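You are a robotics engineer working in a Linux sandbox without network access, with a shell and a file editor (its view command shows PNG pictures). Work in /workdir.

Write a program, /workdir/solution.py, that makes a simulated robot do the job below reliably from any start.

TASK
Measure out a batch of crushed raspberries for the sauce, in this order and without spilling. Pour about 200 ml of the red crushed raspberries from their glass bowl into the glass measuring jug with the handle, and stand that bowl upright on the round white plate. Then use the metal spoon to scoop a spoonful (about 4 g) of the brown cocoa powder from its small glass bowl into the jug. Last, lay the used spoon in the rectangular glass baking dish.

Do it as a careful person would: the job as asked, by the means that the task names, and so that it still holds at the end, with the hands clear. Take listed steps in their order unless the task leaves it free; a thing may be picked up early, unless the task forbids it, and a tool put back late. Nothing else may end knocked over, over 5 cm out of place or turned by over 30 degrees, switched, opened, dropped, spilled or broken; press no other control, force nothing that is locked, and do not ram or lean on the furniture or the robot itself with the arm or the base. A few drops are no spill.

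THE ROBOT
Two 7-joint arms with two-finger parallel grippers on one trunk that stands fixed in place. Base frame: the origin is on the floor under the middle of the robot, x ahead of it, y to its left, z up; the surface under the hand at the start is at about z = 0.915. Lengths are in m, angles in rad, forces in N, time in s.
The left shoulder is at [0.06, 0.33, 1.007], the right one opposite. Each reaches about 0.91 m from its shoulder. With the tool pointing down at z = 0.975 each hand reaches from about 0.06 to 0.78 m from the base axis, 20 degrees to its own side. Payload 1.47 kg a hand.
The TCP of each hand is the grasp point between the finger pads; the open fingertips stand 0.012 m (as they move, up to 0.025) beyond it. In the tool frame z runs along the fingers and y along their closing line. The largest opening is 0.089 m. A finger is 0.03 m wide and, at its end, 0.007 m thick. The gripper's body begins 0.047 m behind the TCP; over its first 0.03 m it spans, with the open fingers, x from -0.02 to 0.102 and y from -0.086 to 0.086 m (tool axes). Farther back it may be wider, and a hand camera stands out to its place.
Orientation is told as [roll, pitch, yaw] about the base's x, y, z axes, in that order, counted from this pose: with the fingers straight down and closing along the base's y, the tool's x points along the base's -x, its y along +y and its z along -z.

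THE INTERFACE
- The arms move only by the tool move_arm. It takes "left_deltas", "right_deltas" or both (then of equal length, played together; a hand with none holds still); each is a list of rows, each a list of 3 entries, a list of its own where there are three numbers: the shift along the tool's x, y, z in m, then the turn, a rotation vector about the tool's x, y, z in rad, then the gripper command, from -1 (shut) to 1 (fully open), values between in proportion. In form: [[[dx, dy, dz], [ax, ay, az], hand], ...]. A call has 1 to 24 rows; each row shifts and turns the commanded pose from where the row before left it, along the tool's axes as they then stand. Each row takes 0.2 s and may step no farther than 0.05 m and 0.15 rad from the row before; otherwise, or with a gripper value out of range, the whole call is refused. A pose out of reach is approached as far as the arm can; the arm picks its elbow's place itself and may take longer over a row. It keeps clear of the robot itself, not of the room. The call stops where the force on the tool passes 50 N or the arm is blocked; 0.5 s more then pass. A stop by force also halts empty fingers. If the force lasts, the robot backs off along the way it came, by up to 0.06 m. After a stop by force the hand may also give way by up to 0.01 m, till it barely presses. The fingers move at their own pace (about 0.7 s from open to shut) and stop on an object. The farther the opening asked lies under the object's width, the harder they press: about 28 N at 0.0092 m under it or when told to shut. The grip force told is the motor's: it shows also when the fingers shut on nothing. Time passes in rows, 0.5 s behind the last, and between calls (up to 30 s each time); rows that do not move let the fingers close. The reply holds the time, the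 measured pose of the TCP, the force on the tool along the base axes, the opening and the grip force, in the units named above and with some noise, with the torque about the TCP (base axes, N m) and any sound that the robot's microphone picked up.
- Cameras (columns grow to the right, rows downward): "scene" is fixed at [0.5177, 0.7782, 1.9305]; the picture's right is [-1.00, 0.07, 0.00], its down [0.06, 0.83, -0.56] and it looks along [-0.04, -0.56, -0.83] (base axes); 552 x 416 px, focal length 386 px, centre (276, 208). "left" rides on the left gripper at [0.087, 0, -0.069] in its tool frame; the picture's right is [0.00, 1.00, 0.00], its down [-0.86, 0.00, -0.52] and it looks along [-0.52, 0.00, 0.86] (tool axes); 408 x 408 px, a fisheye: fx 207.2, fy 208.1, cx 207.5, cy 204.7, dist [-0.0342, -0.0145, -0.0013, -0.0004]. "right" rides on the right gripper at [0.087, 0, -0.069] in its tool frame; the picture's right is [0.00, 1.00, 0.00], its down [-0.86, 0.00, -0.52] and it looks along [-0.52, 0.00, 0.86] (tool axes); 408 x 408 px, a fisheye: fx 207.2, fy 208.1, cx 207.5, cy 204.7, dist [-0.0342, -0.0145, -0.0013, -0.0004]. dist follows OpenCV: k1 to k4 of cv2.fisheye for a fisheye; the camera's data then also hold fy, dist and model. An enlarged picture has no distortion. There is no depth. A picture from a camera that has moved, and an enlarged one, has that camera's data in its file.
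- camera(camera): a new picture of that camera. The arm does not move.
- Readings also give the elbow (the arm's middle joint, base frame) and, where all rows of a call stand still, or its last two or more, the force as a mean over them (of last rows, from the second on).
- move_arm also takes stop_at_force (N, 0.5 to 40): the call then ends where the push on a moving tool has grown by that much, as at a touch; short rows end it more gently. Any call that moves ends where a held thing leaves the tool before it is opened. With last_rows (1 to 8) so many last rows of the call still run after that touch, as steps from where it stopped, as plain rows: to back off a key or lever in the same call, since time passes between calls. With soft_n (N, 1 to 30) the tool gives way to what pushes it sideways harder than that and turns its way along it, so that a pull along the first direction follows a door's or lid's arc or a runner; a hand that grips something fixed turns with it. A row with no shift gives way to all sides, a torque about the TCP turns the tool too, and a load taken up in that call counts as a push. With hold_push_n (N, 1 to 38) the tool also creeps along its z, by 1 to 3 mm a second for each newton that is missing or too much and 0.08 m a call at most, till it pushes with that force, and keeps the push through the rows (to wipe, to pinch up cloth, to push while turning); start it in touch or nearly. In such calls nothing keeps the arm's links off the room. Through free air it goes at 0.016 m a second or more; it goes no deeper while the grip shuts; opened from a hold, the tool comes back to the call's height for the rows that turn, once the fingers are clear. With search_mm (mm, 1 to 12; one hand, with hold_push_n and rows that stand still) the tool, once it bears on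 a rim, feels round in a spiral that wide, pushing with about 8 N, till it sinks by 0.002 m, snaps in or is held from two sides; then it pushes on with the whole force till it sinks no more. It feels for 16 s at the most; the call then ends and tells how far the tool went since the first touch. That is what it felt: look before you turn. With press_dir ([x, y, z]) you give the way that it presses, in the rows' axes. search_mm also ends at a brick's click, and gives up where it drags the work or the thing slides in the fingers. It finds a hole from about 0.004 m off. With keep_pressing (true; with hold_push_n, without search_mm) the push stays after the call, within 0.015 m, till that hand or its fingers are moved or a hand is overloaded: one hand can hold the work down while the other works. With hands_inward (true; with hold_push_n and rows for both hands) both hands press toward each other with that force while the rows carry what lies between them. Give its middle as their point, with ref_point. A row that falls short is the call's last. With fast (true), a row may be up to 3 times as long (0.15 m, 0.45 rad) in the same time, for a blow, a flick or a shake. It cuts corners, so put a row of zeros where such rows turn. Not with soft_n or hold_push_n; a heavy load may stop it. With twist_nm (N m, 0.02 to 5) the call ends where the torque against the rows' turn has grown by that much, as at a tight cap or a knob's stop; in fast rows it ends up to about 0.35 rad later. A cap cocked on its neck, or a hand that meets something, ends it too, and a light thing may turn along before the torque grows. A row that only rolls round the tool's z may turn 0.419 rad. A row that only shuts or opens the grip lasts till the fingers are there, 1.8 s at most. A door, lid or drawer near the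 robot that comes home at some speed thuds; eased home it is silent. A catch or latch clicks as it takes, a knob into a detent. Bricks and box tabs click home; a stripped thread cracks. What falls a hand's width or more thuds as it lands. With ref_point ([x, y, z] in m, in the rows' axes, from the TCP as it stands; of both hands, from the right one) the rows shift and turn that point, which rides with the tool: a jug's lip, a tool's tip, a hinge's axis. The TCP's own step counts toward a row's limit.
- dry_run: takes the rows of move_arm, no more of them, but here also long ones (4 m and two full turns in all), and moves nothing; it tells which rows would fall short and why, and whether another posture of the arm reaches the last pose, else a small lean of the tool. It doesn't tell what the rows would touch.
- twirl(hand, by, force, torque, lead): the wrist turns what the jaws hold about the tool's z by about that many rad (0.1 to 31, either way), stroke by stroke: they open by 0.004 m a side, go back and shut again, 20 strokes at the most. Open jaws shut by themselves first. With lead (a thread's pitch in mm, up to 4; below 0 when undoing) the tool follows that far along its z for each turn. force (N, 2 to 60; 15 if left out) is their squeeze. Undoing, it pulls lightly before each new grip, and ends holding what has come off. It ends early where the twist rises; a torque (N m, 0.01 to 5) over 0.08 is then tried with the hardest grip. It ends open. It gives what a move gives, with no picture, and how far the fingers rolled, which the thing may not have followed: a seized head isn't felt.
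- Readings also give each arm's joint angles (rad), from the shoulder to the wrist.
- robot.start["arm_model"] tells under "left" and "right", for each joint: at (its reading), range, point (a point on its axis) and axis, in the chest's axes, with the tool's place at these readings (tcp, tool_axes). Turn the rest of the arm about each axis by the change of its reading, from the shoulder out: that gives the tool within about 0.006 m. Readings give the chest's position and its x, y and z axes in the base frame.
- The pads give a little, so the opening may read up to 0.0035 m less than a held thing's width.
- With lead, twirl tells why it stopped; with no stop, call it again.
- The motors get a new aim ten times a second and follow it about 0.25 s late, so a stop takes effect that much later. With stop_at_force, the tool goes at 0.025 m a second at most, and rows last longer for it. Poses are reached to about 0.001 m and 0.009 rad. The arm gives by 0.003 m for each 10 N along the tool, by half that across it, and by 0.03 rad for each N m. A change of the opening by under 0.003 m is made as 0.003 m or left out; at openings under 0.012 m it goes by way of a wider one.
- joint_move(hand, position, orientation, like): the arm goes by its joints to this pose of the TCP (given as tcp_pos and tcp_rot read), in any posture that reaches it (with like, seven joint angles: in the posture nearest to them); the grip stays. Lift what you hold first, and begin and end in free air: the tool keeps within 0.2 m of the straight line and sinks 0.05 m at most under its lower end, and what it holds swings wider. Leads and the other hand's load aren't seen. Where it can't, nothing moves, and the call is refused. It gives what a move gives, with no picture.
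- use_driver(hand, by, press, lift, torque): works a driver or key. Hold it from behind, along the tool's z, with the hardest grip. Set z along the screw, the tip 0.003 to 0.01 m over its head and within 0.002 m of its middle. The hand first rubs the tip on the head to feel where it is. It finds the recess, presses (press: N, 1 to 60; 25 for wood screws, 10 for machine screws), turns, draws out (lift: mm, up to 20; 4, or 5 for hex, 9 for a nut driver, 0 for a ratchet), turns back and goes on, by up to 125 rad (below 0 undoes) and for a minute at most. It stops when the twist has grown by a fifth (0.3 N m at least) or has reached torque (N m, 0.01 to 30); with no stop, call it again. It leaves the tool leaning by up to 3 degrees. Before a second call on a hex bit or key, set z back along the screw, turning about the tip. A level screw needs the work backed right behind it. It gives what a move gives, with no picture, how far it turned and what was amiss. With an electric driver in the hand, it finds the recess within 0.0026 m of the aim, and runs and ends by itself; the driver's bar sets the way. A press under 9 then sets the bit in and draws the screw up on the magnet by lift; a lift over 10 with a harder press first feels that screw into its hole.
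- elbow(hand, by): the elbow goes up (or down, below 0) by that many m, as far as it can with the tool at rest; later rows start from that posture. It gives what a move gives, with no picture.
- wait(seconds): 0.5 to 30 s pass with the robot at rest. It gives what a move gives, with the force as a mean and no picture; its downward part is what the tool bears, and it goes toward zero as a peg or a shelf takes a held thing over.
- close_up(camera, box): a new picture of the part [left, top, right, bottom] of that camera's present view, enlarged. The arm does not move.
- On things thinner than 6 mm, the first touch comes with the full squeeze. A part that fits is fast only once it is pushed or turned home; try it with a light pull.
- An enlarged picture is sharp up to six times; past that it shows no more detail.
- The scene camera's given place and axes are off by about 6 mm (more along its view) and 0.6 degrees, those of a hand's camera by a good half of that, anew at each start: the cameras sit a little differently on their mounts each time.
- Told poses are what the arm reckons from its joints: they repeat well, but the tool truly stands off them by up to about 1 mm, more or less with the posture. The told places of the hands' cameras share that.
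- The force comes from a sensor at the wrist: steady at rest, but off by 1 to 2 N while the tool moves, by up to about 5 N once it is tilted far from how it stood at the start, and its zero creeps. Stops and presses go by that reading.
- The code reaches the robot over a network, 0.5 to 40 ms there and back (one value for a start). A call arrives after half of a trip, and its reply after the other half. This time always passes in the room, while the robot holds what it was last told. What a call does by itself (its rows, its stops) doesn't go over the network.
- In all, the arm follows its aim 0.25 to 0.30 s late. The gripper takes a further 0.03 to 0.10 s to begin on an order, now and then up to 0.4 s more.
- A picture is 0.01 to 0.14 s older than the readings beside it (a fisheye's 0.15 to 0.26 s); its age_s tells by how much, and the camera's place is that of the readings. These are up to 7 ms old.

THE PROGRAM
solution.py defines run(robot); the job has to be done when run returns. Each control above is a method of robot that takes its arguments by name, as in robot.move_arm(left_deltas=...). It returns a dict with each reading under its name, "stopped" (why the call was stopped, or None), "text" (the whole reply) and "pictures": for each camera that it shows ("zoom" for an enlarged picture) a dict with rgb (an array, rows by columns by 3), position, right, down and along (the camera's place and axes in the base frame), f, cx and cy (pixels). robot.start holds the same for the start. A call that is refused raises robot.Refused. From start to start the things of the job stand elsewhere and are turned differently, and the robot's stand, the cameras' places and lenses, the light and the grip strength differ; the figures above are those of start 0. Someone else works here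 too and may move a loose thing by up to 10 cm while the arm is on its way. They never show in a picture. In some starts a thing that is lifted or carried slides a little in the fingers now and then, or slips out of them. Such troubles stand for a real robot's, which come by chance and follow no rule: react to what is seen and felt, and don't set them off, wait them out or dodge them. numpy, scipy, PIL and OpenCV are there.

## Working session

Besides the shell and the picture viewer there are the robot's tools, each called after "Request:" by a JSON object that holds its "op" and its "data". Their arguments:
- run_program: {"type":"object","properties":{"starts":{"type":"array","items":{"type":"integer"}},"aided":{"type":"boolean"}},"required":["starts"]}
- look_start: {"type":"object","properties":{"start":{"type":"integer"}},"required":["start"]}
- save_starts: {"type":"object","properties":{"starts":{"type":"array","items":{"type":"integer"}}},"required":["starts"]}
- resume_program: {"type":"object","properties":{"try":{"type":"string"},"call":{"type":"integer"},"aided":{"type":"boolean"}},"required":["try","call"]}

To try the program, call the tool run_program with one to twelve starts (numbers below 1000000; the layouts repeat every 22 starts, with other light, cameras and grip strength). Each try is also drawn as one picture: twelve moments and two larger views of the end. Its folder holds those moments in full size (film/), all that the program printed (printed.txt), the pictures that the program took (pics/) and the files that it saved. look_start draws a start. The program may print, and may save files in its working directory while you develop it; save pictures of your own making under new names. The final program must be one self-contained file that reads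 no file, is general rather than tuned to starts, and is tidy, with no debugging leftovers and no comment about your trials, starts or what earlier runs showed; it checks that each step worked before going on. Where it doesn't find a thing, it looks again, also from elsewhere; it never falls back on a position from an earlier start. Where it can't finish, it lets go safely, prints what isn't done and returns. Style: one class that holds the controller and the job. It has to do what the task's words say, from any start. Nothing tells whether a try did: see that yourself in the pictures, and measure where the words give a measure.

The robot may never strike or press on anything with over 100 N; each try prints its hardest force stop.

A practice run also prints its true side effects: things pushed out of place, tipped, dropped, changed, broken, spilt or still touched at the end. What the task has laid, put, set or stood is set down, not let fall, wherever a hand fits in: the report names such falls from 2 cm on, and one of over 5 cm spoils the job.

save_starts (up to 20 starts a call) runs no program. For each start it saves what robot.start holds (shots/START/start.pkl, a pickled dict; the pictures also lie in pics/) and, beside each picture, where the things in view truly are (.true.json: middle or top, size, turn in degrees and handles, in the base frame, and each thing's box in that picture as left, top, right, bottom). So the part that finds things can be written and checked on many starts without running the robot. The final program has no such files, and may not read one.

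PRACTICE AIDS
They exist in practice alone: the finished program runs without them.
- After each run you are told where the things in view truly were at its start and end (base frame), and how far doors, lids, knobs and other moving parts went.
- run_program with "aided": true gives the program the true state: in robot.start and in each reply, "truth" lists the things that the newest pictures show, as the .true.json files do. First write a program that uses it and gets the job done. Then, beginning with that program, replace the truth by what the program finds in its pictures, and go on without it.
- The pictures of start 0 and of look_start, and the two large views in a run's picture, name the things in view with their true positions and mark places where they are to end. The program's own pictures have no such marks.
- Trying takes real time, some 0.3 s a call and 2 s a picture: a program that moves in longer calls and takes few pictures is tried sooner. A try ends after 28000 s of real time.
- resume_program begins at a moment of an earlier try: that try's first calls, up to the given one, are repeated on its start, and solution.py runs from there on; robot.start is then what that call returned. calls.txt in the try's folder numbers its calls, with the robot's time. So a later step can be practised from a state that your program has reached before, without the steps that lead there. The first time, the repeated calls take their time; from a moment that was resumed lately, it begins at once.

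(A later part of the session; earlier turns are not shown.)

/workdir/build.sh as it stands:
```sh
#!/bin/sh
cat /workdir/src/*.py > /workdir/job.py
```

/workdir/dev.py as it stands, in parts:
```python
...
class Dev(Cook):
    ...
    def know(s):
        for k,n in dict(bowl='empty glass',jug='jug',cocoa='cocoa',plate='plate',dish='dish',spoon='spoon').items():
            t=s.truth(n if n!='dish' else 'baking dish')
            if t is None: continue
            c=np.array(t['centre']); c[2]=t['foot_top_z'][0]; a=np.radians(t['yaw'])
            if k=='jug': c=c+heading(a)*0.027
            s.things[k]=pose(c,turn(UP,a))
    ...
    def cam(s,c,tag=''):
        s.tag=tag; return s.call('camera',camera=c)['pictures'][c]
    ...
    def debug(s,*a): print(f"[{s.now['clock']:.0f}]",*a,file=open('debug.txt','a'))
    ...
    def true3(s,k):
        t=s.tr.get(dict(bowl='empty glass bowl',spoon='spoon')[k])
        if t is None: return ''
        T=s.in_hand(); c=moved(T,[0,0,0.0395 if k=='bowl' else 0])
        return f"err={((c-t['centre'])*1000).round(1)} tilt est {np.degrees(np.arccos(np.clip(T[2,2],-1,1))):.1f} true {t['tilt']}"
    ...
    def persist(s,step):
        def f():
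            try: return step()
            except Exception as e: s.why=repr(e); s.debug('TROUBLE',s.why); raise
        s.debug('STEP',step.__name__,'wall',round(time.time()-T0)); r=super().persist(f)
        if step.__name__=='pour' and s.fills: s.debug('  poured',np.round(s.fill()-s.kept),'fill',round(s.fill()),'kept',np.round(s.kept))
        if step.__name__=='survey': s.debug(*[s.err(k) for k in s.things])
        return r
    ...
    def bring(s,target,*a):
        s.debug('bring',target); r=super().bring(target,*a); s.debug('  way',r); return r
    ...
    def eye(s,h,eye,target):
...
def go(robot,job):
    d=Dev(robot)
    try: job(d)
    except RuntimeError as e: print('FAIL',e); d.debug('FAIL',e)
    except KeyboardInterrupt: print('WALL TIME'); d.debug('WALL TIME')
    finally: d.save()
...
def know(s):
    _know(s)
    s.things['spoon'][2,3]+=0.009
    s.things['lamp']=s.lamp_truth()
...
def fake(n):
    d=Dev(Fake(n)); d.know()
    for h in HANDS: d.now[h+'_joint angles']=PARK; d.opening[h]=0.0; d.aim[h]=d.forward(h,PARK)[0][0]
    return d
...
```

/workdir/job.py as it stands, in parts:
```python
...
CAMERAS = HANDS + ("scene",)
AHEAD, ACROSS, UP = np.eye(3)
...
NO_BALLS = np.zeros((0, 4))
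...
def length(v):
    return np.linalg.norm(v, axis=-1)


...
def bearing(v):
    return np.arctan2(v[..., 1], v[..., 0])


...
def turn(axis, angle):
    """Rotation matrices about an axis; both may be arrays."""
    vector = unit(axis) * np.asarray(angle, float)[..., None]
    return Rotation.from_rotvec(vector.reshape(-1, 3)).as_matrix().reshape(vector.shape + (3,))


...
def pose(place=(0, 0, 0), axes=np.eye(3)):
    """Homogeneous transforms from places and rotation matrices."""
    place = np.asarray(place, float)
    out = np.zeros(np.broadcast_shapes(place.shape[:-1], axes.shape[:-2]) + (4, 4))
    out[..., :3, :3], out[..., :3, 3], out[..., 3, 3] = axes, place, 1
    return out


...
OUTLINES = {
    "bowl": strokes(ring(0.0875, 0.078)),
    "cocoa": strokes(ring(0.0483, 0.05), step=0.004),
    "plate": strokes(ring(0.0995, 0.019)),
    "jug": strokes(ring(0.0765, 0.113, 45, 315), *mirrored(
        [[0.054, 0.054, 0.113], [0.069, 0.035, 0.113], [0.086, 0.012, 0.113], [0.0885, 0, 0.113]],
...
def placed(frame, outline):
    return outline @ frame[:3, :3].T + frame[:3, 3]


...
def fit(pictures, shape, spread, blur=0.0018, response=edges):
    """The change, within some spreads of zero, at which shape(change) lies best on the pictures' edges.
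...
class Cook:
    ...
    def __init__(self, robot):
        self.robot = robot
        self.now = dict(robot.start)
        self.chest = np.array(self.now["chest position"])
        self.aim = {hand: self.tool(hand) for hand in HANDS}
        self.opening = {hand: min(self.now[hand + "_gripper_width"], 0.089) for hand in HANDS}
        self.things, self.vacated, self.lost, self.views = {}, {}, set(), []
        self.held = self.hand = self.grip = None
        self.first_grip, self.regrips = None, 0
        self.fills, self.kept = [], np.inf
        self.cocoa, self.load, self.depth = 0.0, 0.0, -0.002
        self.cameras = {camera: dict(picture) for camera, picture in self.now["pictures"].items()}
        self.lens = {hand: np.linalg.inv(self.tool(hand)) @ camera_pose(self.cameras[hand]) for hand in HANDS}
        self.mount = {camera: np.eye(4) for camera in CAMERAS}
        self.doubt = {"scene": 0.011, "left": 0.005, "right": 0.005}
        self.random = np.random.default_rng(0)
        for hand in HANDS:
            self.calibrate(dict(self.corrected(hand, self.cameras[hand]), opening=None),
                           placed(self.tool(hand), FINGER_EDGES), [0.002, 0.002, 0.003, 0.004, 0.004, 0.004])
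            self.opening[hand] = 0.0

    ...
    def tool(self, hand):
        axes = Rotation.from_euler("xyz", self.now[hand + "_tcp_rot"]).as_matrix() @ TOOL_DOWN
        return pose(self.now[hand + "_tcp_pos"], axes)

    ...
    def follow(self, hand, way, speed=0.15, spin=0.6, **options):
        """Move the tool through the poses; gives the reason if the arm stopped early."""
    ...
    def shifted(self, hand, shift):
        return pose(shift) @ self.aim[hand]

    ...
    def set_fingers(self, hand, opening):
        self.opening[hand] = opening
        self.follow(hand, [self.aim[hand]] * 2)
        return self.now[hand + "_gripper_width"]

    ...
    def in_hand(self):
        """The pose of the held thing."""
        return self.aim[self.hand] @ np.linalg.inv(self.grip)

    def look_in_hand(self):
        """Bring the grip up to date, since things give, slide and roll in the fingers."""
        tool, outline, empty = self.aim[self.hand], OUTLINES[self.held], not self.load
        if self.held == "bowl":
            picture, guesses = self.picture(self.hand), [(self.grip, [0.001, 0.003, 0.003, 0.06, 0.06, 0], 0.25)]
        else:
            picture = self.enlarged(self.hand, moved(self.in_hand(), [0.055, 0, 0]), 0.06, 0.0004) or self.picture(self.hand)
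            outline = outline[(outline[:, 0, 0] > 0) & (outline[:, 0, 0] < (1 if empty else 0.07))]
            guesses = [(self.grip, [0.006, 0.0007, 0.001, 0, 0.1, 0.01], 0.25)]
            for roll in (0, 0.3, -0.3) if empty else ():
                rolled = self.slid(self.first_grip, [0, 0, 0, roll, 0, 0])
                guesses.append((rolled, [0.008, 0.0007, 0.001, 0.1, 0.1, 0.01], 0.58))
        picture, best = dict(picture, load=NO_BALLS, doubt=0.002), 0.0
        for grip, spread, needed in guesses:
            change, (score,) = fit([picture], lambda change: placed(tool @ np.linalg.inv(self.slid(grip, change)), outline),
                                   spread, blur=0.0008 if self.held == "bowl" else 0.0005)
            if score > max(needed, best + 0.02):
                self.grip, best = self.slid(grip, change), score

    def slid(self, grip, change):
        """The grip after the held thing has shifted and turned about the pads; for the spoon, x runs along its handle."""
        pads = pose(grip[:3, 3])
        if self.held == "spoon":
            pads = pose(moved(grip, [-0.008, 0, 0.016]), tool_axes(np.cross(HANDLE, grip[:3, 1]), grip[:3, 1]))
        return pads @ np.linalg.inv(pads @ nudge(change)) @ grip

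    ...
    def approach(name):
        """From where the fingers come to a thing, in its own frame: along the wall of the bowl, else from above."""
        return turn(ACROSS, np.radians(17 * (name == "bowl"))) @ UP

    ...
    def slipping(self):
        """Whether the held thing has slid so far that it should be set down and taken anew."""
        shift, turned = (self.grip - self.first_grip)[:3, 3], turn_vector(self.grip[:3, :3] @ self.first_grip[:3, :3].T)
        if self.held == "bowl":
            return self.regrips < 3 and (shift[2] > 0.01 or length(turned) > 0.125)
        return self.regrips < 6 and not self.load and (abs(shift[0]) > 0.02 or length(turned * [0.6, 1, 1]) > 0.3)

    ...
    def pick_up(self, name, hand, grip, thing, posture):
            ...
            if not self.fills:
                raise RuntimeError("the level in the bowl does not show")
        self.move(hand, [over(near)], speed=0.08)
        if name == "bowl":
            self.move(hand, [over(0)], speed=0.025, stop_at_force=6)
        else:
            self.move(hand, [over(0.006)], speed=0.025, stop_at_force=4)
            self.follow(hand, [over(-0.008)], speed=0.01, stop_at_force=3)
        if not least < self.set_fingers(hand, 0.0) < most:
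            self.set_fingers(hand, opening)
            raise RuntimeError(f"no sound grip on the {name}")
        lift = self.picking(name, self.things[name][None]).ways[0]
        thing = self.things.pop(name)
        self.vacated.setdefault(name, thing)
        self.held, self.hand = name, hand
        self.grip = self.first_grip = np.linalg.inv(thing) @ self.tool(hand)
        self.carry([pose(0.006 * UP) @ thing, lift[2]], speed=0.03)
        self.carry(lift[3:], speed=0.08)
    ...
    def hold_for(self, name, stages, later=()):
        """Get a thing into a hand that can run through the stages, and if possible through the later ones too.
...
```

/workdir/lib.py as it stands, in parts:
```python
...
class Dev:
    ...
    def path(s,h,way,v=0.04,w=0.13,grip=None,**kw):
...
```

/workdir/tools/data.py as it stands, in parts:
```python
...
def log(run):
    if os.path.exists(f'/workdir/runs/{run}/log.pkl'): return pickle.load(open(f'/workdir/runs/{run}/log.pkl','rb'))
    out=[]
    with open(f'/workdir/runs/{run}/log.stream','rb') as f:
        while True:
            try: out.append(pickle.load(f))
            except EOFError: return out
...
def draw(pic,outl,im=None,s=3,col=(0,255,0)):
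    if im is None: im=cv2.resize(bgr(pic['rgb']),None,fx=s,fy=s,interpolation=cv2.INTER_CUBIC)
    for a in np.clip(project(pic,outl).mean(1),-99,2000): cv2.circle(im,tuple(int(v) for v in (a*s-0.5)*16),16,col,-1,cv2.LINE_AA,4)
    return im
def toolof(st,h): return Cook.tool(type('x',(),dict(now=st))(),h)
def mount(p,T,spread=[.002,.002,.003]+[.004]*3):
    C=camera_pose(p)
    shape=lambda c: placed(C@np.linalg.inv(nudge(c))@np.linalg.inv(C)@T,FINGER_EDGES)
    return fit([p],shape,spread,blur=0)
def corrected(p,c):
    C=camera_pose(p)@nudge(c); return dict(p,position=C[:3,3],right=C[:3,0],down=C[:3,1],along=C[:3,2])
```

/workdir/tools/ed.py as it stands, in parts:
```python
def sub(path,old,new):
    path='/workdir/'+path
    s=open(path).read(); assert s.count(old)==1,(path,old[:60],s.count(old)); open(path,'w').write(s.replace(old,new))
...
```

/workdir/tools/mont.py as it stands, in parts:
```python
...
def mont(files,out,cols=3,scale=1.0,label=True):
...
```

```bash
cd /workdir/runs; for d in $(ls -d 0[23]*_start*); do if [ -f $d/debug.txt ] && grep -q "picked bowl" $d/debug.txt; then n=${d##*start}; echo "$d L$((n%22)) $(grep -m1 'pick bowl' $d/debug.txt | sed 's/tool z//' | cut -c1-90) | $(grep -m1 'picked bowl' $d/debug.txt | cut -c1-40) | $(grep -m1 'in hand bowl' $d/debug.txt | sed 's/.*tilt est/tilt/' | cut -c1-90)"; fi; done | tail -80
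```

```text
026_start0 L0 [35] pick bowl left  [-0.29  0.   -0.96] x [ 0. -1.  0.] yaw 60.0 | [70]   picked bowl 0.0081 28.1 err=[3.   | tilt 1.4 true 1 turned [ 1.2 -0.7  0. ] w 0.0081
026_start8 L8 [37] pick bowl right  [-0.29  0.   -0.96] x [ 0. -1.  0.] yaw 180.0 | [73]   picked bowl 0.0044 25.9 err=[-0.5 | tilt 2.9 true 1 turned [-0.6  2.8 -0. ] w 0.0044
027_start198 L0 [35] pick bowl left  [-0.29  0.   -0.96] x [ 0. -1.  0.] yaw 60.0 | [67]   picked bowl 0.012 28.0 err=[-1.5  | tilt 8.7 true 9 turned [ 1.  -8.6  0. ] w 0.012
027_start199 L1 [51] pick bowl left  [-0.29  0.   -0.96] x [0. 1. 0.] yaw 120.0 | [69]   picked bowl 0.0044 26.0 err=[-0.3 | tilt 1.3 true 1 turned [-0.4  1.2 -0. ] w 0.0044
027_start200 L2 [48] pick bowl left  [-0.29  0.   -0.96] x [ 0. -1.  0.] yaw 30.0 | [66]   picked bowl 0.0046 20.9 err=[-2.5 | tilt 2.0 true 1 turned [ 0.8  1.9 -0. ] w 0.0046
027_start201 L3 [34] pick bowl left  [-0.29  0.   -0.96] x [ 0. -1.  0.] yaw 30.0 | [68]   picked bowl 0.0053 27.4 err=[-0.5 | tilt 1.6 true 1 turned [ 1.5  0.6 -0. ] w 0.0053
027_start202 L4 [38] pick bowl left  [-0.29  0.   -0.96] x [ 0. -1.  0.] yaw 45.0 | [70]   picked bowl 0.0076 26.8 err=[ 1.  | tilt 1.6 true 1 turned [0.9 1.3 0. ] w 0.0076
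027_start203 L5 [51] pick bowl right  [-0.29  0.   -0.96] x [ 0. -1.  0.] yaw 150.0 | [74]   picked bowl 0.0057 27.0 err=[ 5.1 | tilt 1.0 true 1 turned [ 0.1 -1.   0. ] w 0.0057
027_start204 L6 [50] pick bowl right  [-0.29  0.   -0.96] x [ 0. -1.  0.] yaw 150.0 | [72]   picked bowl 0.0056 21.6 err=[ 0.5 | tilt 0.7 true 1 turned [-0.   0.7 -0. ] w 0.0056
027_start205 L7 [51] pick bowl right  [-0.29  0.   -0.96] x [ 0. -1.  0.] yaw 150.0 | [73]   picked bowl 0.006 24.6 err=[ 2.   | tilt 1.0 true 0 turned [1.  0.3 0. ] w 0.006
027_start206 L8 [51] pick bowl right  [-0.29  0.   -0.96] x [ 0. -1.  0.] yaw 180.0 | [70]   picked bowl 0.0044 26.7 err=[ 0.4 | tilt 2.0 true 1 turned [-0.4  2.  -0. ] w 0.0044
028_start199 L1 [33] pick bowl left  [-0.29  0.   -0.96] x [0. 1. 0.] yaw 120.0 | [62]   picked bowl 0.0044 27.0 err=[ 1.6 | tilt 1.7 true 1 turned [-1.   1.3 -0. ] w 0.0044
028_start200 L2 [46] pick bowl left  [-0.29  0.   -0.96] x [ 0. -1.  0.] yaw 30.0 | [63]   picked bowl 0.0046 20.8 err=[-1.6 | tilt 1.3 true 1 turned [ 0.6  1.1 -0. ] w 0.0046
028_start201 L3 [34] pick bowl left  [-0.29  0.   -0.96] x [ 0. -1.  0.] yaw 60.0 | [65]   picked bowl 0.0076 27.8 err=[-0.7 | tilt 1.1 true 0 turned [0.8 0.7 0. ] w 0.0076
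028_start202 L4 [38] pick bowl left  [-0.29  0.   -0.96] x [ 0. -1.  0.] yaw 45.0 | [70]   picked bowl 0.0076 27.4 err=[ 0.6 | tilt 1.2 true 0 turned [0.7 0.9 0. ] w 0.0076
028_start203 L5 [48] pick bowl right  [-0.29  0.   -0.96] x [ 0. -1.  0.] yaw 150.0 | [72]   picked bowl 0.0044 25.8 err=[ 5.4 | tilt 0.9 true 2 turned [0.3 0.8 0. ] w 0.0044
028_start204 L6 [50] pick bowl right  [-0.29  0.   -0.96] x [ 0. -1.  0.] yaw 150.0 | [71]   picked bowl 0.0056 21.5 err=[1.   | tilt 1.2 true 0 turned [-0.1  1.2 -0. ] w 0.0056
028_start205 L7 [49] pick bowl right  [-0.29  0.   -0.96] x [ 0. -1.  0.] yaw 135.0 | [75]   picked bowl 0.0077 24.5 err=[-1.7 | tilt 1.7 true 0 turned [ 1.4  1.  -0. ] w 0.0077
028_start206 L8 [46] pick bowl right  [-0.29  0.   -0.96] x [ 0. -1.  0.] yaw 180.0 | [69]   picked bowl 0.0044 26.8 err=[ 5.9 | tilt 2.0 true 1 turned [-0.4  2.   0. ] w 0.0044
030_start198 L0 [43] pick bowl left  [-0.29  0.   -0.96] x [ 0. -1.  0.] yaw 60.0 | [74]   picked bowl 0.008 28.0 err=[ 1.   | tilt 0.0 true 0 turned [-0.  0.  0.] w 0.008
030_start203 L5 [44] pick bowl right  [-0.29  0.   -0.96] x [ 0. -1.  0.] yaw 150.0 | [75]   picked bowl 0.0044 26.9 err=[ 0.3 | tilt 0.0 true 1 turned [-0. -0.  0.] w 0.0044
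030_start209 L11 [44] pick bowl right  [-0.29  0.   -0.96] x [ 0. -1.  0.] yaw 165.0 | [77]   picked bowl 0.0051 27.3 err=[-1.2 | tilt 0.0 true 0 turned [-0.  0. -0.] w 0.0051
033_start286 L0 [41] pick bowl left  [-0.29  0.   -0.96] x [ 0. -1.  0.] yaw 60.0 | [75]   picked bowl 0.0081 23.9 err=[-0.5 | tilt 0.4 true 0 turned [0.2 0.3 0. ] w 0.0081
033_start287 L1 [41] pick bowl left  [-0.29  0.   -0.96] x [ 0. -1.  0.] yaw 135.0 | [77]   picked bowl 0.0076 20.2 err=[ 0.8 | tilt 0.4 true 0 turned [-0.3  0.3  0. ] w 0.0076
033_start288 L2 [44] pick bowl left  [-0.29  0.   -0.96] x [ 0. -1.  0.] yaw 15.0 | [78]   picked bowl 0.008 27.4 err=[ 1.2  | tilt 0.6 true 1 turned [-0.5  0.3 -0. ] w 0.008
033_start289 L3 [100] pick bowl left  [-0.29  0.   -0.96] x [ 0. -1.  0.] yaw 60.0 | [120]   picked bowl 0.0072 27.4 err=[-2. | tilt 0.3 true 0 turned [ 0.1 -0.3 -0. ] w 0.0072
033_start291 L5 [97] pick bowl right  [-0.29  0.   -0.96] x [ 0. -1.  0.] yaw 150.0 | [115]   picked bowl 0.0043 26.8 err=[-0. | tilt 0.9 true 1 turned [0.3 0.8 0. ] w 0.0043
033_start292 L6 [112] pick bowl right  [-0.29  0.   -0.96] x [ 0. -1.  0.] yaw 135.0 | [134]   picked bowl 0.0076 28.0 err=[-2. | tilt 0.2 true 0 turned [-0.   0.2  0. ] w 0.0076
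033_start293 L7 [42] pick bowl right  [-0.29  0.   -0.96] x [ 0. -1.  0.] yaw 135.0 | [79]   picked bowl 0.0076 27.9 err=[ 0.9 | tilt 1.6 true 1 turned [0.4 1.5 0. ] w 0.0076
033_start294 L8 [38] pick bowl right  [-0.29  0.   -0.96] x [ 0. -1.  0.] yaw 180.0 | [72]   picked bowl 0.0045 26.7 err=[ 1.8 | tilt 1.3 true 1 turned [-0.3  1.3  0. ] w 0.0045
033_start295 L9 [41] pick bowl left  [-0.29  0.   -0.96] x [0. 1. 0.] yaw -165.0 | [74]   picked bowl 0.008 25.0 err=[-0.5  | tilt 1.2 true 0 turned [-0.6  1.1 -0. ] w 0.008
033_start296 L10 [104] pick bowl right  [-0.29  0.   -0.96] x [0. 1. 0.] yaw 60.0 | [124]   picked bowl 0.0044 26.2 err=[-0. | tilt 0.7 true 1 turned [ 0.6  0.5 -0. ] w 0.0044
033_start297 L11 [102] pick bowl right  [-0.29  0.   -0.96] x [ 0. -1.  0.] yaw 165.0 | [123]   picked bowl 0.0043 26.3 err=[-0. | tilt 0.7 true 0 turned [ 0.4  0.5 -0. ] w 0.0043
034_start308 L0 [41] pick bowl left  [-0.29  0.   -0.96] x [ 0. -1.  0.] yaw 60.0 | [72]   picked bowl 0.0077 27.5 err=[-1.9 | tilt 0.7 true 0 turned [ 0.4 -0.5  0. ] w 0.0077
034_start310 L2 [37] pick bowl left  [-0.29  0.   -0.96] x [ 0. -1.  0.] yaw 15.0 | [72]   picked bowl 0.0081 27.3 err=[ 0.2 | tilt 1.5 true 1 turned [0.9 1.2 0. ] w 0.0081
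034_start312 L4 [108] pick bowl left  [-0.29  0.   -0.96] x [ 0. -1.  0.] yaw 60.0 | [124]   picked bowl 0.0065 27.8 err=[-3. | tilt 0.2 true 0 turned [-0.1 -0.2 -0. ] w 0.0065
034_start313 L5 [75] pick bowl right  [-0.29  0.   -0.96] x [ 0. -1.  0.] yaw 150.0 | [94]   picked bowl 0.0051 27.0 err=[ 2.  | tilt 0.7 true 0 turned [-0.2  0.6  0. ] w 0.0051
034_start316 L8 [39] pick bowl right  [-0.29  0.   -0.96] x [0. 1. 0.] yaw -75.0 | [72]   picked bowl 0.0043 26.7 err=[2.   | tilt 1.2 true 1 turned [-0.9 -0.7  0. ] w 0.0043
034_start318 L10 [82] pick bowl right  [-0.29  0.   -0.96] x [0. 1. 0.] yaw 75.0 | [100]   picked bowl 0.0075 27.5 err=[ 1. | tilt 1.0 true 1 turned [ 0.4  0.9 -0. ] w 0.0075
037_start331 L1 [44] pick bowl left  [-0.29  0.   -0.96] x [0. 1. 0.] yaw 120.0 | [73]   picked bowl 0.0045 26.3 err=[ 1.6 | tilt 0.4 true 1 turned [ 0. -0.  0.] slid [ 0. -2.  1.] w 0.0045
037_start333 L3 [37] pick bowl left  [-0.29  0.   -0.96] x [ 0. -1.  0.] yaw 60.0 | [66]   picked bowl 0.0076 28.0 err=[-0.6 | tilt 0.6 true 1 turned [-0. -1.  0.] slid [ 0. -2. -1.] w 0.0076
037_start336 L6 [74] pick bowl right  [-0.29  0.   -0.96] x [ 0. -1.  0.] yaw 135.0 | [93]   picked bowl 0.0067 27.4 err=[-2.8 | tilt 0.4 true 0 turned [ 0. -0.  0.] slid [-1.  5.  0.] w 0.0067
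037_start337 L7 [37] pick bowl right  [-0.29  0.   -0.96] x [ 0. -1.  0.] yaw 150.0 | [68]   picked bowl 0.0061 21.0 err=[-2.1 | tilt 0.1 true 0 turned [-0.  0.  0.] slid [-2.  5. -1.] w 0.0061
037_start339 L9 [45] pick bowl left  [-0.29  0.   -0.96] x [0. 1. 0.] yaw -165.0 | [73]   picked bowl 0.0075 27.7 err=[ 1.9 | tilt 1.4 true 0 turned [ 0. -1. -0.] slid [2. 2. 1.] w 0.0075
037_start341 L11 [43] pick bowl right  [-0.29  0.   -0.96] x [ 0. -1.  0.] yaw 165.0 | [74]   picked bowl 0.0044 26.9 err=[ 0.6 | tilt 0.6 true 1 turned [-0. -1. -0.] slid [-1. -1.  0.] w 0.0044
037_start342 L12 [38] pick bowl right  [-0.29  0.   -0.96] x [ 0. -1.  0.] yaw 180.0 | [69]   picked bowl 0.006 20.3 err=[ 0.1  | tilt 0.4 true 0 turned [ 0. -0.  0.] slid [-1.  2. -0.] w 0.006
037_start343 L13 [45] pick bowl left  [-0.29  0.   -0.96] x [ 0. -1.  0.] yaw 75.0 | [76]   picked bowl 0.0064 23.7 err=[-3.  | tilt 1.9 true 0 turned [-1. -2. -0.] slid [1. 3. 1.] w 0.0064
037_start344 L14 [40] pick bowl right  [-0.29  0.   -0.96] x [ 0. -1.  0.] yaw 150.0 | [73]   picked bowl 0.0056 27.2 err=[1.4  | tilt 0.2 true 0 turned [0. 0. 0.] slid [-1. -3. -1.] w 0.0056
037_start345 L15 [38] pick bowl left  [-0.29  0.   -0.96] x [ 0. -1.  0.] yaw 60.0 | [66]   picked bowl 0.0077 27.4 err=[-0.2 | tilt 0.3 true 0 turned [-0. -0.  0.] slid [ 2. -1. -1.] w 0.0077
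037_start347 L17 [41] pick bowl right  [-0.29  0.   -0.96] x [0. 1. 0.] yaw -75.0 | [71]   picked bowl 0.0065 26.9 err=[ 3.9 | tilt 1.2 true 0 turned [ 1. -1.  0.] slid [-1.  4.  2.] w 0.0065
```

```bash
cd /workdir/runs; cat 042_start1023/solution.py; cat 042_start1023/printed.txt | cut -c1-260 | head -60; sed -n 55,75p 040_start1023/calls.txt | cut -c1-200
```

```text
import sys; sys.path.insert(0,'/workdir')
from dev import *
def run(robot):
    d=Dev(robot); h='right'
    def show(tag):
        d.call('camera',camera='right'); t=d.truth('empty glass')
        print(tag,d.now['clock'],d.now['right_tcp_pos'],d.now['right_force'],d.now['right_torque'],d.now['right_gripper_width'],d.now['right_gripper_force'],t['centre'],t['tilt'],t['foot_top_z'])
    d.opening[h]=0.0
    show('start')
    for dz in (0.006,0.009,0.01,0.01,0.02,0.02,0.02,0.02,0.025,0,0,0):
        st=d.follow(h,[d.shifted(h,dz*UP)],speed=0.03 if dz<0.01 else 0.08); show(dz)
        if st: print(st); break
start 66.4 [0.5051, 0.0817, 0.9776] [-1.9, -1.6, 0.2] [0.12, 0.53, -0.04] 0.0043 26.2 [0.584, 0.06, 0.955] 1 [0.914, 0.996]
0.006 67.3 [0.5048, 0.0819, 0.9805] [-0.2, 0.0, -8.1] [0.2, 0.64, 0.02] 0.0043 27.4 [0.584, 0.061, 0.957] 0 [0.917, 0.998]
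0.009 68.3 [0.5047, 0.0826, 0.9936] [-0.2, -0.5, -8.6] [0.27, 0.64, 0.05] 0.0043 26.7 [0.584, 0.061, 0.972] 1 [0.93, 1.014]
0.01 69.1 [0.5038, 0.0815, 1.0021] [-0.3, -0.4, -8.6] [0.23, 0.66, 0.05] 0.0043 26.5 [0.583, 0.06, 0.981] 1 [0.939, 1.023]
0.01 70.0 [0.5044, 0.0821, 1.0129] [0.0, -0.2, -8.1] [0.22, 0.68, 0.02] 0.0043 26.3 [0.584, 0.061, 0.991] 2 [0.949, 1.033]
0.02 70.9 [0.5037, 0.0828, 1.0331] [0.3, -0.2, -8.4] [0.22, 0.72, 0.02] 0.0043 26.6 [0.584, 0.062, 1.012] 2 [0.97, 1.054]
0.02 72.4 [0.504, 0.0823, 1.0544] [0.1, 0.0, -7.3] [0.23, 0.59, 0.03] 0.0124 28.1 [0.57, 0.058, 0.984] 22 [0.905, 1.062]
0.02 74.1 [0.5041, 0.0827, 1.0738] [-0.4, -0.1, -8.1] [0.24, 0.57, 0.03] 0.0127 28.5 [0.572, 0.059, 1.004] 22 [0.926, 1.081]
0.02 75.1 [0.5033, 0.0819, 1.0937] [0.2, -0.2, -8.1] [0.23, 0.64, 0.02] 0.0127 27.7 [0.571, 0.058, 1.024] 22 [0.946, 1.101]
0.025 76.0 [0.5032, 0.0826, 1.118] [-0.4, 0.0, -8.3] [0.21, 0.61, 0.01] 0.0124 27.5 [0.571, 0.058, 1.048] 22 [0.97, 1.126]
0 76.8 [0.5034, 0.0824, 1.1184] [-0.1, -0.1, -7.9] [0.24, 0.63, 0.03] 0.0124 28.1 [0.571, 0.058, 1.049] 22 [0.971, 1.126]
0 77.6 [0.5034, 0.0823, 1.1184] [0.0, -0.1, -8.1] [0.23, 0.63, 0.02] 0.0124 27.8 [0.571, 0.058, 1.049] 22 [0.971, 1.126]
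0 78.3 [0.5034, 0.0823, 1.1184] [-0.2, 0.0, -8.1] [0.23, 0.61, 0.03] 0.0124 27.9 [0.571, 0.058, 1.049] 22 [0.971, 1.126]
55 58.9 s move_arm
56 59.9 s elbow
57 60.6 s move_arm
58 60.6 s camera
59 60.7 s camera
60 61.7 s move_arm
61 61.7 s camera
62 62.5 s move_arm
63 65.1 s move_arm
64 66.4 s move_arm
65 67.5 s move_arm
66 69.7 s move_arm
67 70.7 s wait
68 76.1 s move_arm
69 77.2 s move_arm
70 81.2 s move_arm
71 82.7 s elbow
72 83.8 s move_arm
73 85.7 s elbow
74 86.7 s move_arm
75 86.7 s camera
```

```bash
cd /workdir; ls runs/042_start1023 runs/042_start1023/pics | head -40; cat tools/mont.py; cat tools/ed.py; ls shots | tr '\n' ' '
```

```text
runs/042_start1023:
calls.txt
film
film.png
log.stream
pics
printed.txt
solution.py
wall.txt

runs/042_start1023/pics:
075_left.json
075_left.png
076_right.json
076_right.png
077_scene.json
077_scene.png
078_right.json
078_right.png
080_right.json
080_right.png
082_right.json
082_right.png
084_right.json
084_right.png
086_right.json
086_right.png
088_right.json
088_right.png
091_right.json
091_right.png
093_right.json
093_right.png
095_right.json
095_right.png
097_right.json
097_right.png
099_right.json
099_right.png
102_right.json
import cv2,numpy as np,sys
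def mont(files,out,cols=3,scale=1.0,label=True):
    ims=[]
    for f in files:
        im=cv2.imread(f) if isinstance(f,str) else f
        if scale!=1: im=cv2.resize(im,None,fx=scale,fy=scale,interpolation=cv2.INTER_CUBIC if scale>1 else cv2.INTER_AREA)
        else: im=im.copy()
        if label and isinstance(f,str): cv2.putText(im,f.split('/')[-1][:-4],(3,14),0,0.5,(0,255,255),1)
        ims.append(im)
    h=max(i.shape[0] for i in ims); w=max(i.shape[1] for i in ims)
    ims=[cv2.copyMakeBorder(i,0,h-i.shape[0],0,w-i.shape[1],0) for i in ims]
    while len(ims)%cols: ims.append(np.zeros_like(ims[0]))
    cv2.imwrite(out,np.vstack([np.hstack(ims[i:i+cols]) for i in range(0,len(ims),cols)]))
if __name__=='__main__':
    mont(sys.argv[3:],'/workdir/view/a.png',int(sys.argv[1]),float(sys.argv[2]))
def sub(path,old,new):
    path='/workdir/'+path
    s=open(path).read(); assert s.count(old)==1,(path,old[:60],s.count(old)); open(path,'w').write(s.replace(old,new))
def cut(path,start,end,new):
    path='/workdir/'+path
    s=open(path).read(); a=s.index(start); b=s.index(end,a) if end else len(s); open(path,'w').write(s[:a]+new+s[b:])
A='src/a1_head.py'; A2='src/a2_shapes.py'; B='src/b_motion.py'; C1='src/c1_look.py'; C2='src/c2_plan.py'; D='src/d_job.py'
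0 1 10 109 11 12 13 14 15 16 17 18 19 2 20 21 22 23 24 25 26 27 28 29 3 30 31 32 33 34 35 36 37 38 39 4 40 41 42 43 5 54 6 65 7 76 8 87 9 
```

```bash
cd /workdir/tools; cat > t80.py <<'E'
from data import *
L=[e for e in log('042_start1023') if e['kind']=='right']
print(len(L))
d=fake(11)
h='right'
first=None
ims=[]
for e in L[1:]:
    st=e['state']; T=toolof(st,h); t=e['truth'].get('empty glass bowl')
    if first is None:
        c=np.array(t['centre']); c[2]=0.915
        thing=pose(c,turn(UP,bearing(T[:3,3]-c))); first=np.linalg.inv(thing)@T
    d.held='bowl'; d.hand=h; d.grip=d.first_grip=first; d.aim[h]=T; d.now.update(st); d.tr=e['truth']; d.mount[h]=e['mount']
    pic=d.corrected(h,e['pic'])
    picture=dict(pic,load=NO_BALLS,doubt=0.002)
    out=[]
    for g,spread in [(first,[0.001,0.003,0.003,0.06,0.06,0])]+[(d.slid(first,[0,0,-dn,0,-tl,0]),[0.002,0.003,0.004,0.06,0.06,0]) for dn,tl in((0.01,0.15),(0.015,0.3),(0.02,0.45))]:
        ch,(sc,)=fit([picture],lambda c: placed(T@np.linalg.inv(d.slid(g,c)),OUTLINES['bowl']),spread,blur=0.0008)
        d.grip=d.slid(g,ch); out.append(f"{sc:.2f} {d.true3('bowl')}")
        if sc>0.45: im=draw(pic,placed(d.in_hand(),OUTLINES['bowl']),s=1)
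    print(st['right_gripper_width'],*out,sep='\n   ') if e is L[1] or e is L[-1] or e is L[7] else None
    ims.append(im)
mont([ims[5],ims[-1]],'/workdir/view/a.png',2,1.3)
E
python3 t80.py
```

```text
13
0.0043
   0.65 err=[3.5 4.6 5.2] tilt est 1.5 true 0
   0.54 err=[ -6.2  -5.7 -29.8] tilt est 11.5 true 0
   0.56 err=[ -4.5  -6.7 -31.3] tilt est 11.1 true 0
   0.26 err=[-16.    6.1 -52.8] tilt est 25.6 true 0
0.0127
   0.42 err=[14.4  9.5 48.4] tilt est 4.0 true 22
   0.54 err=[-2.3  5.8  7. ] tilt est 20.2 true 22
   0.57 err=[-1.1  6.5  5.5] tilt est 19.9 true 22
   0.54 err=[-6.5 13.2 -7.8] tilt est 25.5 true 22
0.0124
   0.40 err=[13.7 10.8 41.3] tilt est 5.2 true 22
   0.38 err=[11.3 10.1 23.5] tilt est 10.6 true 22
   0.74 err=[0.  6.7 5.3] tilt est 19.7 true 22
   0.73 err=[2.9 6.2 4.2] tilt est 20.8 true 22
```

View /workdir/view/a.png

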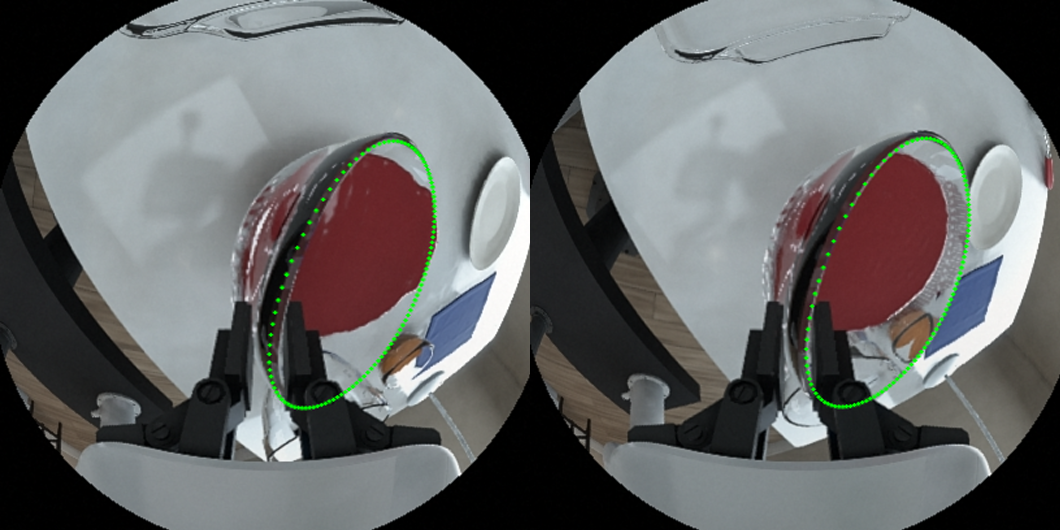

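```bash
cd /workdir/tools; python3 - <<'E'
from ed import *
sub(C1,'''            picture, guesses = self.picture(self.hand), [(self.grip, [0.001, 0.003, 0.003, 0.06, 0.06, 0], 0.25)]
''','''            picture, guesses = self.picture(self.hand), [(self.grip, [0.001, 0.003, 0.003, 0.06, 0.06, 0], 0.25)]
            for sag in (0.15, 0.3, 0.45) if self.pried() > 0.002 else ():
                sagged = self.slid(self.first_grip, [0, 0, -0.005 - 0.035 * sag, 0, -sag, 0])
                guesses.append((sagged, [0.002, 0.003, 0.004, 0.06, 0.06, 0], 0.45))
''')
sub(C1,'''    def look_in_hand(self):
''','''    def pried(self):
        """How far the held thing has forced the fingers apart since they shut on it."""
        return self.now[self.hand + "_gripper_width"] - self.first_width

    def look_in_hand(self):
''')
sub(B,'''        self.first_grip, self.regrips = None, 0
''','''        self.first_grip, self.first_width, self.regrips = None, 0.0, 0
''')
sub(D,'''        if not least < self.set_fingers(hand, 0.0) < most:
''','''        self.first_width = self.set_fingers(hand, 0.0)
        if not least < self.first_width < most:
''')
sub(D,'''(shift[2] > 0.01 or length(turned) > 0.125)''','''(shift[2] > 0.01 or length(turned) > 0.125 or self.pried() > 0.005)''')
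E
cd ..; ./build.sh; cd runs; for d in $(ls -d 0[23]*_start*); do if [ -f $d/debug.txt ] && grep -q "picked bowl" $d/debug.txt; then python3 - $d <<'E'
import sys,re
w0=None;m=0;mn=0
for l in open(sys.argv[1]+'/debug.txt'):
    if 'picked bowl' in l: w0=float(l.split('picked bowl')[1].split()[0])
    elif 'in hand bowl' in l and w0 and ' w ' in l:
        w=float(l.split(' w ')[1]); m=max(m,w-w0); mn=min(mn,w-w0)
if m>0.0005 or mn<-0.0005: print(sys.argv[1],round(m,4),round(mn,4))
E
fi; done
cat > ../solution.py <<'E'
import sys; sys.path.insert(0,'/workdir')
from dev import *
def job(d):
    h='right'; d.mount={c:np.eye(4) for c in CAMERAS}
    for c in CAMERAS: d.cam(c)
    d.know(); d.opening['left']=0.0
    c=d.things.pop('bowl')[:3,3]; T=d.tool(h); thing=pose(c,turn(UP,bearing(T[:3,3]-c)))
    d.vacated['bowl']=thing; d.held,d.hand='bowl',h; d.grip=d.first_grip=np.linalg.inv(thing)@T; d.first_width=0.0043
    d.fills=[(348,6)]; d.views=[d.picture(c) for c in CAMERAS]
    for dz in (0.006,0.009,0.01,0.01,0.02,0.02,0.02,0.02,0.025):
        st=d.follow(h,[d.shifted(h,dz*UP)],speed=0.03 if dz<0.01 else 0.08); d.cam(h); d.debug(dz,d.true3('bowl'),d.now['right_gripper_width'])
    print(d.persist(d.pour),d.persist(d.stand_bowl))
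def run(robot): go(robot,job)
E
```

```text
027_start198 0 -0.0008
027_start201 0 -0.0008
027_start205 0 -0.0012
030_start198 0 -0.0008
033_start287 0.0007 0
033_start288 0 -0.0005
034_start312 0 -0.0022
034_start313 0 -0.0007
034_start318 0.0006 0
037_start337 0 -0.0017
037_start343 0 -0.0008
```

Request:
{"op": "resume_program", "data": {"try": "040_start1023", "call": 64, "aided": true}}

```text
start 1023: the program ran to its end; ended at 186 s after 107 calls; force stops 0; side effects: none; picture: runs/043_start1023/film.png
truly, at the start (base frame, m): empty glass bowl middle [0.582, 0.059, 0.955], turned -106.0 degrees; glass measuring jug middle [0.53, -0.177, 0.972], turned 90.0 degrees; side plate middle [0.905, -0.021, 0.925], turned 143.0 degrees; spoon middle [0.591, -0.357, 0.924], turned 173.0 degrees; small bowl of cocoa middle [0.689, -0.204, 0.94], turned -73.0 degrees; glass baking dish middle [0.588, 0.409, 0.941], turned 97.0 degrees
truly, at the end (base frame, m): empty glass bowl middle [0.883, -0.031, 0.962], turned -78.0 degrees; glass measuring jug middle [0.53, -0.177, 0.972], turned 90.0 degrees; side plate middle [0.905, -0.021, 0.925], turned 142.0 degrees; spoon middle [0.591, -0.357, 0.924], turned 173.0 degrees; small bowl of cocoa middle [0.689, -0.204, 0.94], turned -73.0 degrees; glass baking dish middle [0.588, 0.409, 0.941], turned 97.0 degrees
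truly, parts that move: baking drawer slides from 0 (shut) to 390 (open) mm: 0 at the start, 0 to 0 on the way, 0 at the end; bowl drawer slides from 0 (shut) to 390 (open) mm: 0 at the start, 0 to 0 on the way, 0 at the end; work lamp button slides from 0 (shut) to 2 (open) mm: -0 at the start, -0 to -0 on the way, -0 at the end
None None
```

```bash
cd /workdir; cut -c1-190 runs/043_start1023/debug.txt
```

```text
[68] 0.006 err=[ 0.  -1.   1.5] tilt est 0.0 true 0 0.0043
[68] 0.009 err=[ 0.  -2.  -2.5] tilt est 0.0 true 1 0.0043
[70] 0.01 err=[-1.  -1.  -4.5] tilt est 0.0 true 2 0.0043
[71] 0.01 err=[-1.  -1.  -4.5] tilt est 0.0 true 2 0.0043
[72] 0.02 err=[ 0.  -1.  -4.5] tilt est 0.0 true 2 0.0043
[73] 0.02 err=[ 0.  -1.  -3.5] tilt est 0.0 true 1 0.0043
[74] 0.02 err=[ 1.  -1.  -3.5] tilt est 0.0 true 1 0.0043
[75] 0.02 err=[ 0.  -1.  -4.5] tilt est 0.0 true 2 0.0043
[76] 0.025 err=[ 0.  -1.  -3.5] tilt est 0.0 true 1 0.0043
[76] STEP pour wall 45
[76] bring jug
[76]   in hand bowl err=[ 1.5 -0.9  2.7] tilt est 2.8 true 1 turned [ 0. -3. -0.] slid [ 0.  0. -2.] w 0.0043
[80]   confirm jug False jug:[0, 0, 0]y0
[80]   examine jug 0.12 1.05 jug:[-3, 1, 0]y-2 shift 3.0
[80]   in hand bowl err=[ 2.4 -0.5  2.7] tilt est 1.0 true 2 turned [ 1. -2. -0.] slid [-1.  1. -1.] w 0.0043
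[80]   way 21
[84]   confirm jug False jug:[-3, 1, 0]y0
[84]   examine jug 0.12 1.3 jug:[-2, 0, 0]y1 shift 1.0
[94]   in hand bowl err=[ 4.  -0.8  3. ] tilt est 49.4 true 49 turned [-1. -1.  0.] slid [-2.  1.  1.] w 0.0043
[94]   contents jug [170.] kept 182.0
[102]   in hand bowl err=[ 4.6 -0.8  4.2] tilt est 53.5 true 53 turned [-1. -1.  0.] slid [-2.  2. -0.] w 0.0043
[102]   contents jug [226.] kept 145.0
[106]   poured 207.0 fill 351 kept 145.0
[106] STEP stand_bowl wall 1591
[106] takers [(8.2, 'right', [-0.23, 0.62, -0.75], 1), (8.3, 'right', [-0.23, -0.62, -0.75], 1), (10.7, 'right', [-0.2, 0.72, -0.66], 1), (42.2, 'left', [-0.2, -0.72, -0.66], 1), (42.3, 'lef
[106]   spots 24 [[0.65, 0.061, 0.915, 0.067], [0.617, 0.073, 0.915, 0.051], [0.662, 0.028, 0.915, 0.05], [0.68, 0.085, 0.915, 0.048]]
[106] bring None
[106]   in hand bowl err=[1.4 0.6 3.4] tilt est 1.9 true 1 turned [ 1. -2. -0.] slid [-1.  0.  1.] w 0.0043
[114]   in hand bowl err=[3.2 0.3 2.7] tilt est 1.8 true 1 turned [ 0. -3.  0.] slid [0. 1. 2.] w 0.0043
[114]   way 36
[114] put bowl [0.6174 0.0731 0.915 ] 180.0
[120]    STOP move_arm stopped in row 7 (right hand): the force on the tool changed by as much as was asked; the commanded pose now lies on the row's lin
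[124]   confirm bowl True bowl:[1, -1, 0]
[131]   put done bowl:[1, -1, 0]
[131] takers [(8.3, 'right', [-0.23, 0.62, -0.75], 1), (8.3, 'right', [-0.23, -0.62, -0.75], 1), (10.8, 'right', [-0.2, 0.72, -0.66], 1), (42.2, 'left', [-0.2, -0.72, -0.66], 1), (42.3, 'lef
[131] pick bowl right tool z [-0.23  0.62 -0.75] x [0.18 0.79 0.59] yaw -135.0
[144]   travel right True [-2.08 -0.58  1.88  0.03  0.48 -0.17 -0.3 ]
[145]   confirm bowl True bowl:[2, 4, 0]
[146]   confirm bowl True bowl:[1, 5, 0]
[155]   picked bowl 0.0081 28.1 err=[-2.1  1.5 10.5] tilt est 0.0 true 3
[155] bring plate
[155]   in hand bowl err=[-4.   2.1  4.9] tilt est 3.0 true 3 turned [-1.  3.  0.] slid [0. 2. 1.] w 0.0081
[162]   confirm plate False plate:[0, 0, 0]
[162]   examine plate 0.12 1.41 plate:[-1, 1, 0] shift 2.0
[162]   in hand bowl err=[-3.   2.5  5.3] tilt est 1.7 true 2 turned [1. 2. 0.] slid [0. 1. 4.] w 0.0081
[162]   way 280
[162] put bowl [ 0.8795 -0.0288  0.921 ] -120.0
[166]    STOP move_arm stopped in row 5 (right hand): the force on the tool changed by as much as was asked; the commanded pose now lies on the row's lin
[170]   confirm bowl True bowl:[0, 2, 2]
[186]   travel right True [-1.25  1.58  2.36  0.12 -0.98 -0.89  0.73]
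[186]   put done bowl:[0, 2, 2]
[186] END wall 1847 cpu 13
```

```bash
cd /workdir; tail -14 runs/042_start1023/calls.txt; cat > solution.py <<'E'
import sys; sys.path.insert(0,'/workdir')
from dev import *
def job(d):
    h='right'; d.mount={c:np.eye(4) for c in CAMERAS}
    for c in CAMERAS: d.cam(c)
    d.know(); d.opening['left']=0.0
    d.things.pop('bowl'); c=np.array([0.584,0.06,0.915]); T=pose([0.5051,0.0817,0.9776],d.tool(h)[:3,:3]); thing=pose(c,turn(UP,bearing(T[:3,3]-c)))
    d.vacated['bowl']=thing; d.held,d.hand='bowl',h; d.grip=d.first_grip=np.linalg.inv(thing)@T; d.first_width=0.0043
    d.fills=[(348,6)]; d.views=[d.picture(c) for c in CAMERAS]
    d.debug(d.true3('bowl'),d.now['right_gripper_width'])
    if d.pried()<0.003: return
    def step():
        d.hold_for("bowl", [d.pouring], [d.standing])
        d.bring("jug", d.pouring, [d.standing])
    print(d.persist(step))
def run(robot): go(robot,job)
E
```

```text
79 72.4 s move_arm
80 72.4 s camera
81 74.1 s move_arm
82 74.1 s camera
83 75.1 s move_arm
84 75.1 s camera
85 76.0 s move_arm
86 76.0 s camera
87 76.8 s move_arm
88 76.8 s camera
89 77.6 s move_arm
90 77.6 s camera
91 78.3 s move_arm
92 78.3 s camera
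```

Request:
{"op": "resume_program", "data": {"try": "042_start1023", "call": 86, "aided": true}}

```text
start 1023: the program ran to its end; ended at 76 s after 9 calls; force stops 0; side effects: spare bowl is still touched; picture: runs/044_start1023/film.png
truly, at the start (base frame, m): empty glass bowl middle [0.582, 0.059, 0.955], turned -106.0 degrees; glass measuring jug middle [0.53, -0.177, 0.972], turned 90.0 degrees; side plate middle [0.905, -0.021, 0.925], turned 143.0 degrees; spoon middle [0.591, -0.357, 0.924], turned 173.0 degrees; small bowl of cocoa middle [0.689, -0.204, 0.94], turned -73.0 degrees; glass baking dish middle [0.588, 0.409, 0.941], turned 97.0 degrees
truly, at the end (base frame, m): empty glass bowl middle [0.583, 0.062, 1.097], turned -105.0 degrees; glass measuring jug middle [0.53, -0.177, 0.972], turned 90.0 degrees; side plate middle [0.905, -0.021, 0.925], turned 143.0 degrees; spoon middle [0.591, -0.357, 0.924], turned 173.0 degrees; small bowl of cocoa middle [0.689, -0.204, 0.94], turned -73.0 degrees; glass baking dish middle [0.588, 0.409, 0.941], turned 97.0 degrees; baking drawer middle [0.594, 0.225, 0.778], slid to 0.0 (shut 0.0, open 0.39)
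truly, parts that move: baking drawer slides from 0 (shut) to 390 (open) mm: 0 at the start, 0 to 0 on the way, 0 at the end
```

```bash
cd /workdir; cut -c1-190 runs/044_start1023/debug.txt
```

```text
[76] err=[-1.1 -0.7 -2.3] tilt est 0.0 true 2 0.0043
[76] END wall 38 cpu 0
```

```bash
cd /workdir; cat > solution.py <<'E'
import sys; sys.path.insert(0,'/workdir')
from dev import *
def job(d):
    h='right'; d.mount={c:np.eye(4) for c in CAMERAS}
    for c in CAMERAS: d.cam(c)
    d.know(); d.opening['left']=0.0; d.opening[h]=0.03
    c=d.things.pop('bowl')[:3,3]; T=d.tool(h); thing=pose(c,turn(UP,bearing(T[:3,3]-c)))
    d.follow(h,[d.shifted(h,0.019*thing[:3,:3]@d.approach('bowl'))],speed=0.03)
    d.first_width=d.set_fingers(h,0.0)
    d.vacated['bowl']=thing; d.held,d.hand='bowl',h; d.grip=d.first_grip=np.linalg.inv(thing)@T
    d.fills=[(348,6)]; d.views=[d.picture(c) for c in CAMERAS]
    for dz in (0.01,0.02,0.02,0.02,0.03,0.03):
        st=d.follow(h,[d.shifted(h,dz*UP)],speed=0.03); d.cam(h); d.debug(dz,d.true3('bowl'),d.now['right_gripper_width'])
    def step():
        d.hold_for("bowl", [d.pouring], [d.standing])
        d.bring("jug", d.pouring, [d.standing])
    print(d.persist(step))
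def run(robot): go(robot,job)
E
```

```text
(no output)
```

Request:
{"op": "resume_program", "data": {"try": "040_start1023", "call": 63, "aided": true}}

```text
start 1023: the program ran to its end; ended at 155 s after 82 calls; force stops 0; side effects: spare bowl is still touched; picture: runs/045_start1023/film.png
truly, at the start (base frame, m): empty glass bowl middle [0.582, 0.059, 0.955], turned -106.0 degrees; glass measuring jug middle [0.53, -0.177, 0.972], turned 90.0 degrees; side plate middle [0.905, -0.021, 0.925], turned 143.0 degrees; spoon middle [0.591, -0.357, 0.924], turned 173.0 degrees; small bowl of cocoa middle [0.689, -0.204, 0.94], turned -73.0 degrees; glass baking dish middle [0.588, 0.409, 0.941], turned 97.0 degrees
truly, at the end (base frame, m): empty glass bowl middle [0.57, -0.221, 1.099], turned -99.0 degrees; glass measuring jug middle [0.53, -0.177, 0.972], turned 90.0 degrees; side plate middle [0.905, -0.021, 0.925], turned 143.0 degrees; spoon middle [0.591, -0.357, 0.924], turned 173.0 degrees; small bowl of cocoa middle [0.689, -0.204, 0.94], turned -73.0 degrees; glass baking dish middle [0.588, 0.409, 0.941], turned 97.0 degrees; rechargeable work lamp middle [0.825, -0.513, 1.146], turned 90.0 degrees; dish cloth middle [0.873, -0.288, 0.918], its own corners [[0.984, -0.402, 0.92], [0.989, -0.184, 0.918], [0.769, -0.178, 0.918], [0.764, -0.396, 0.918]], 100% lying open; work lamp button middle [0.895, -0.535, 0.935], slid to -0.0 (shut 0.0, open 0.002)
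truly, parts that move: baking drawer slides from 0 (shut) to 390 (open) mm: 0 at the start, 0 to 0 on the way, 0 at the end; bowl drawer slides from 0 (shut) to 390 (open) mm: 0 at the start, 0 to 0 on the way, 0 at the end; work lamp button slides from 0 (shut) to 2 (open) mm: -0 at the start, -0 to -0 on the way, -0 at the end
None
```

```bash
cd /workdir; cut -c1-190 runs/045_start1023/debug.txt
```

```text
[69] 0.01 err=[-4.3 -0.4 24.7] tilt est 0.0 true 5 0.0065
[71] 0.02 err=[ 1.7 -2.4 37.7] tilt est 0.0 true 13 0.0093
[72] 0.02 err=[ 1.7 -1.4 37.7] tilt est 0.0 true 14 0.0093
[74] 0.02 err=[ 7.7 -4.4 47.7] tilt est 0.0 true 21 0.0115
[76]    STOP move_arm stopped in row 5 (right hand): the held thing left the tool; the commanded pose is now the measured one
[76] 0.03 err=[ 44.2 -13.  118. ] tilt est 0.3 true 0 0.0
[76]    STOP move_arm stopped in row 1 (right hand): the held thing left the tool; the commanded pose is now the measured one
[76] 0.03 err=[ 44.2 -12.8 123.2] tilt est 0.3 true 0 0.0
[76] STEP step wall 272
[76] bring jug
[76]   in hand bowl err=[ 45.8  -8.5 120.8] tilt est 4.5 true 0 turned [4. 0. 0.] slid [0. 3. 3.] w 0.0
[79] TROUBLE RuntimeError('the bowl slipped out of the fingers')
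[79] RECOVER RuntimeError('the bowl slipped out of the fingers')
[130]   examine bowl 0.025 3.25 bowl:[-1, 1, 0] shift 3.0
[130] takers [(6.0, 'right', [-0.29, 0.0, -0.96], 1), (6.1, 'right', [-0.29, 0.0, -0.96], 1), (7.0, 'left', [-0.29, 0.0, -0.96], 1), (7.0, 'left', [-0.29, 0.0, -0.96], 1)] 0.6s
[130] pick bowl right tool z [-0.29  0.   -0.96] x [0. 1. 0.] yaw -60.0
[139]   confirm bowl True bowl:[-2, 4, 0]
[140]   confirm bowl True bowl:[-3, 4, 0]
[149]   picked bowl 0.0065 27.6 err=[2.8 2.5 0.5] tilt est 0.0 true 1
[149] bring jug
[149]   in hand bowl err=[3.  2.6 3.7] tilt est 0.2 true 1 turned [ 0. -0. -0.] slid [-0. -0. -3.] w 0.0065
[154]   confirm jug False jug:[0, 0, 0]y0
[154]   examine jug 0.12 1.21 jug:[1, 0, 0]y-1 shift 1.0
[154]   in hand bowl err=[ 1.5 -0.2  5.7] tilt est 1.4 true 1 turned [-1.  0.  0.] slid [ 0. -0. -4.] w 0.0047
[154]   way 8
[154] END wall 532 cpu 5
```

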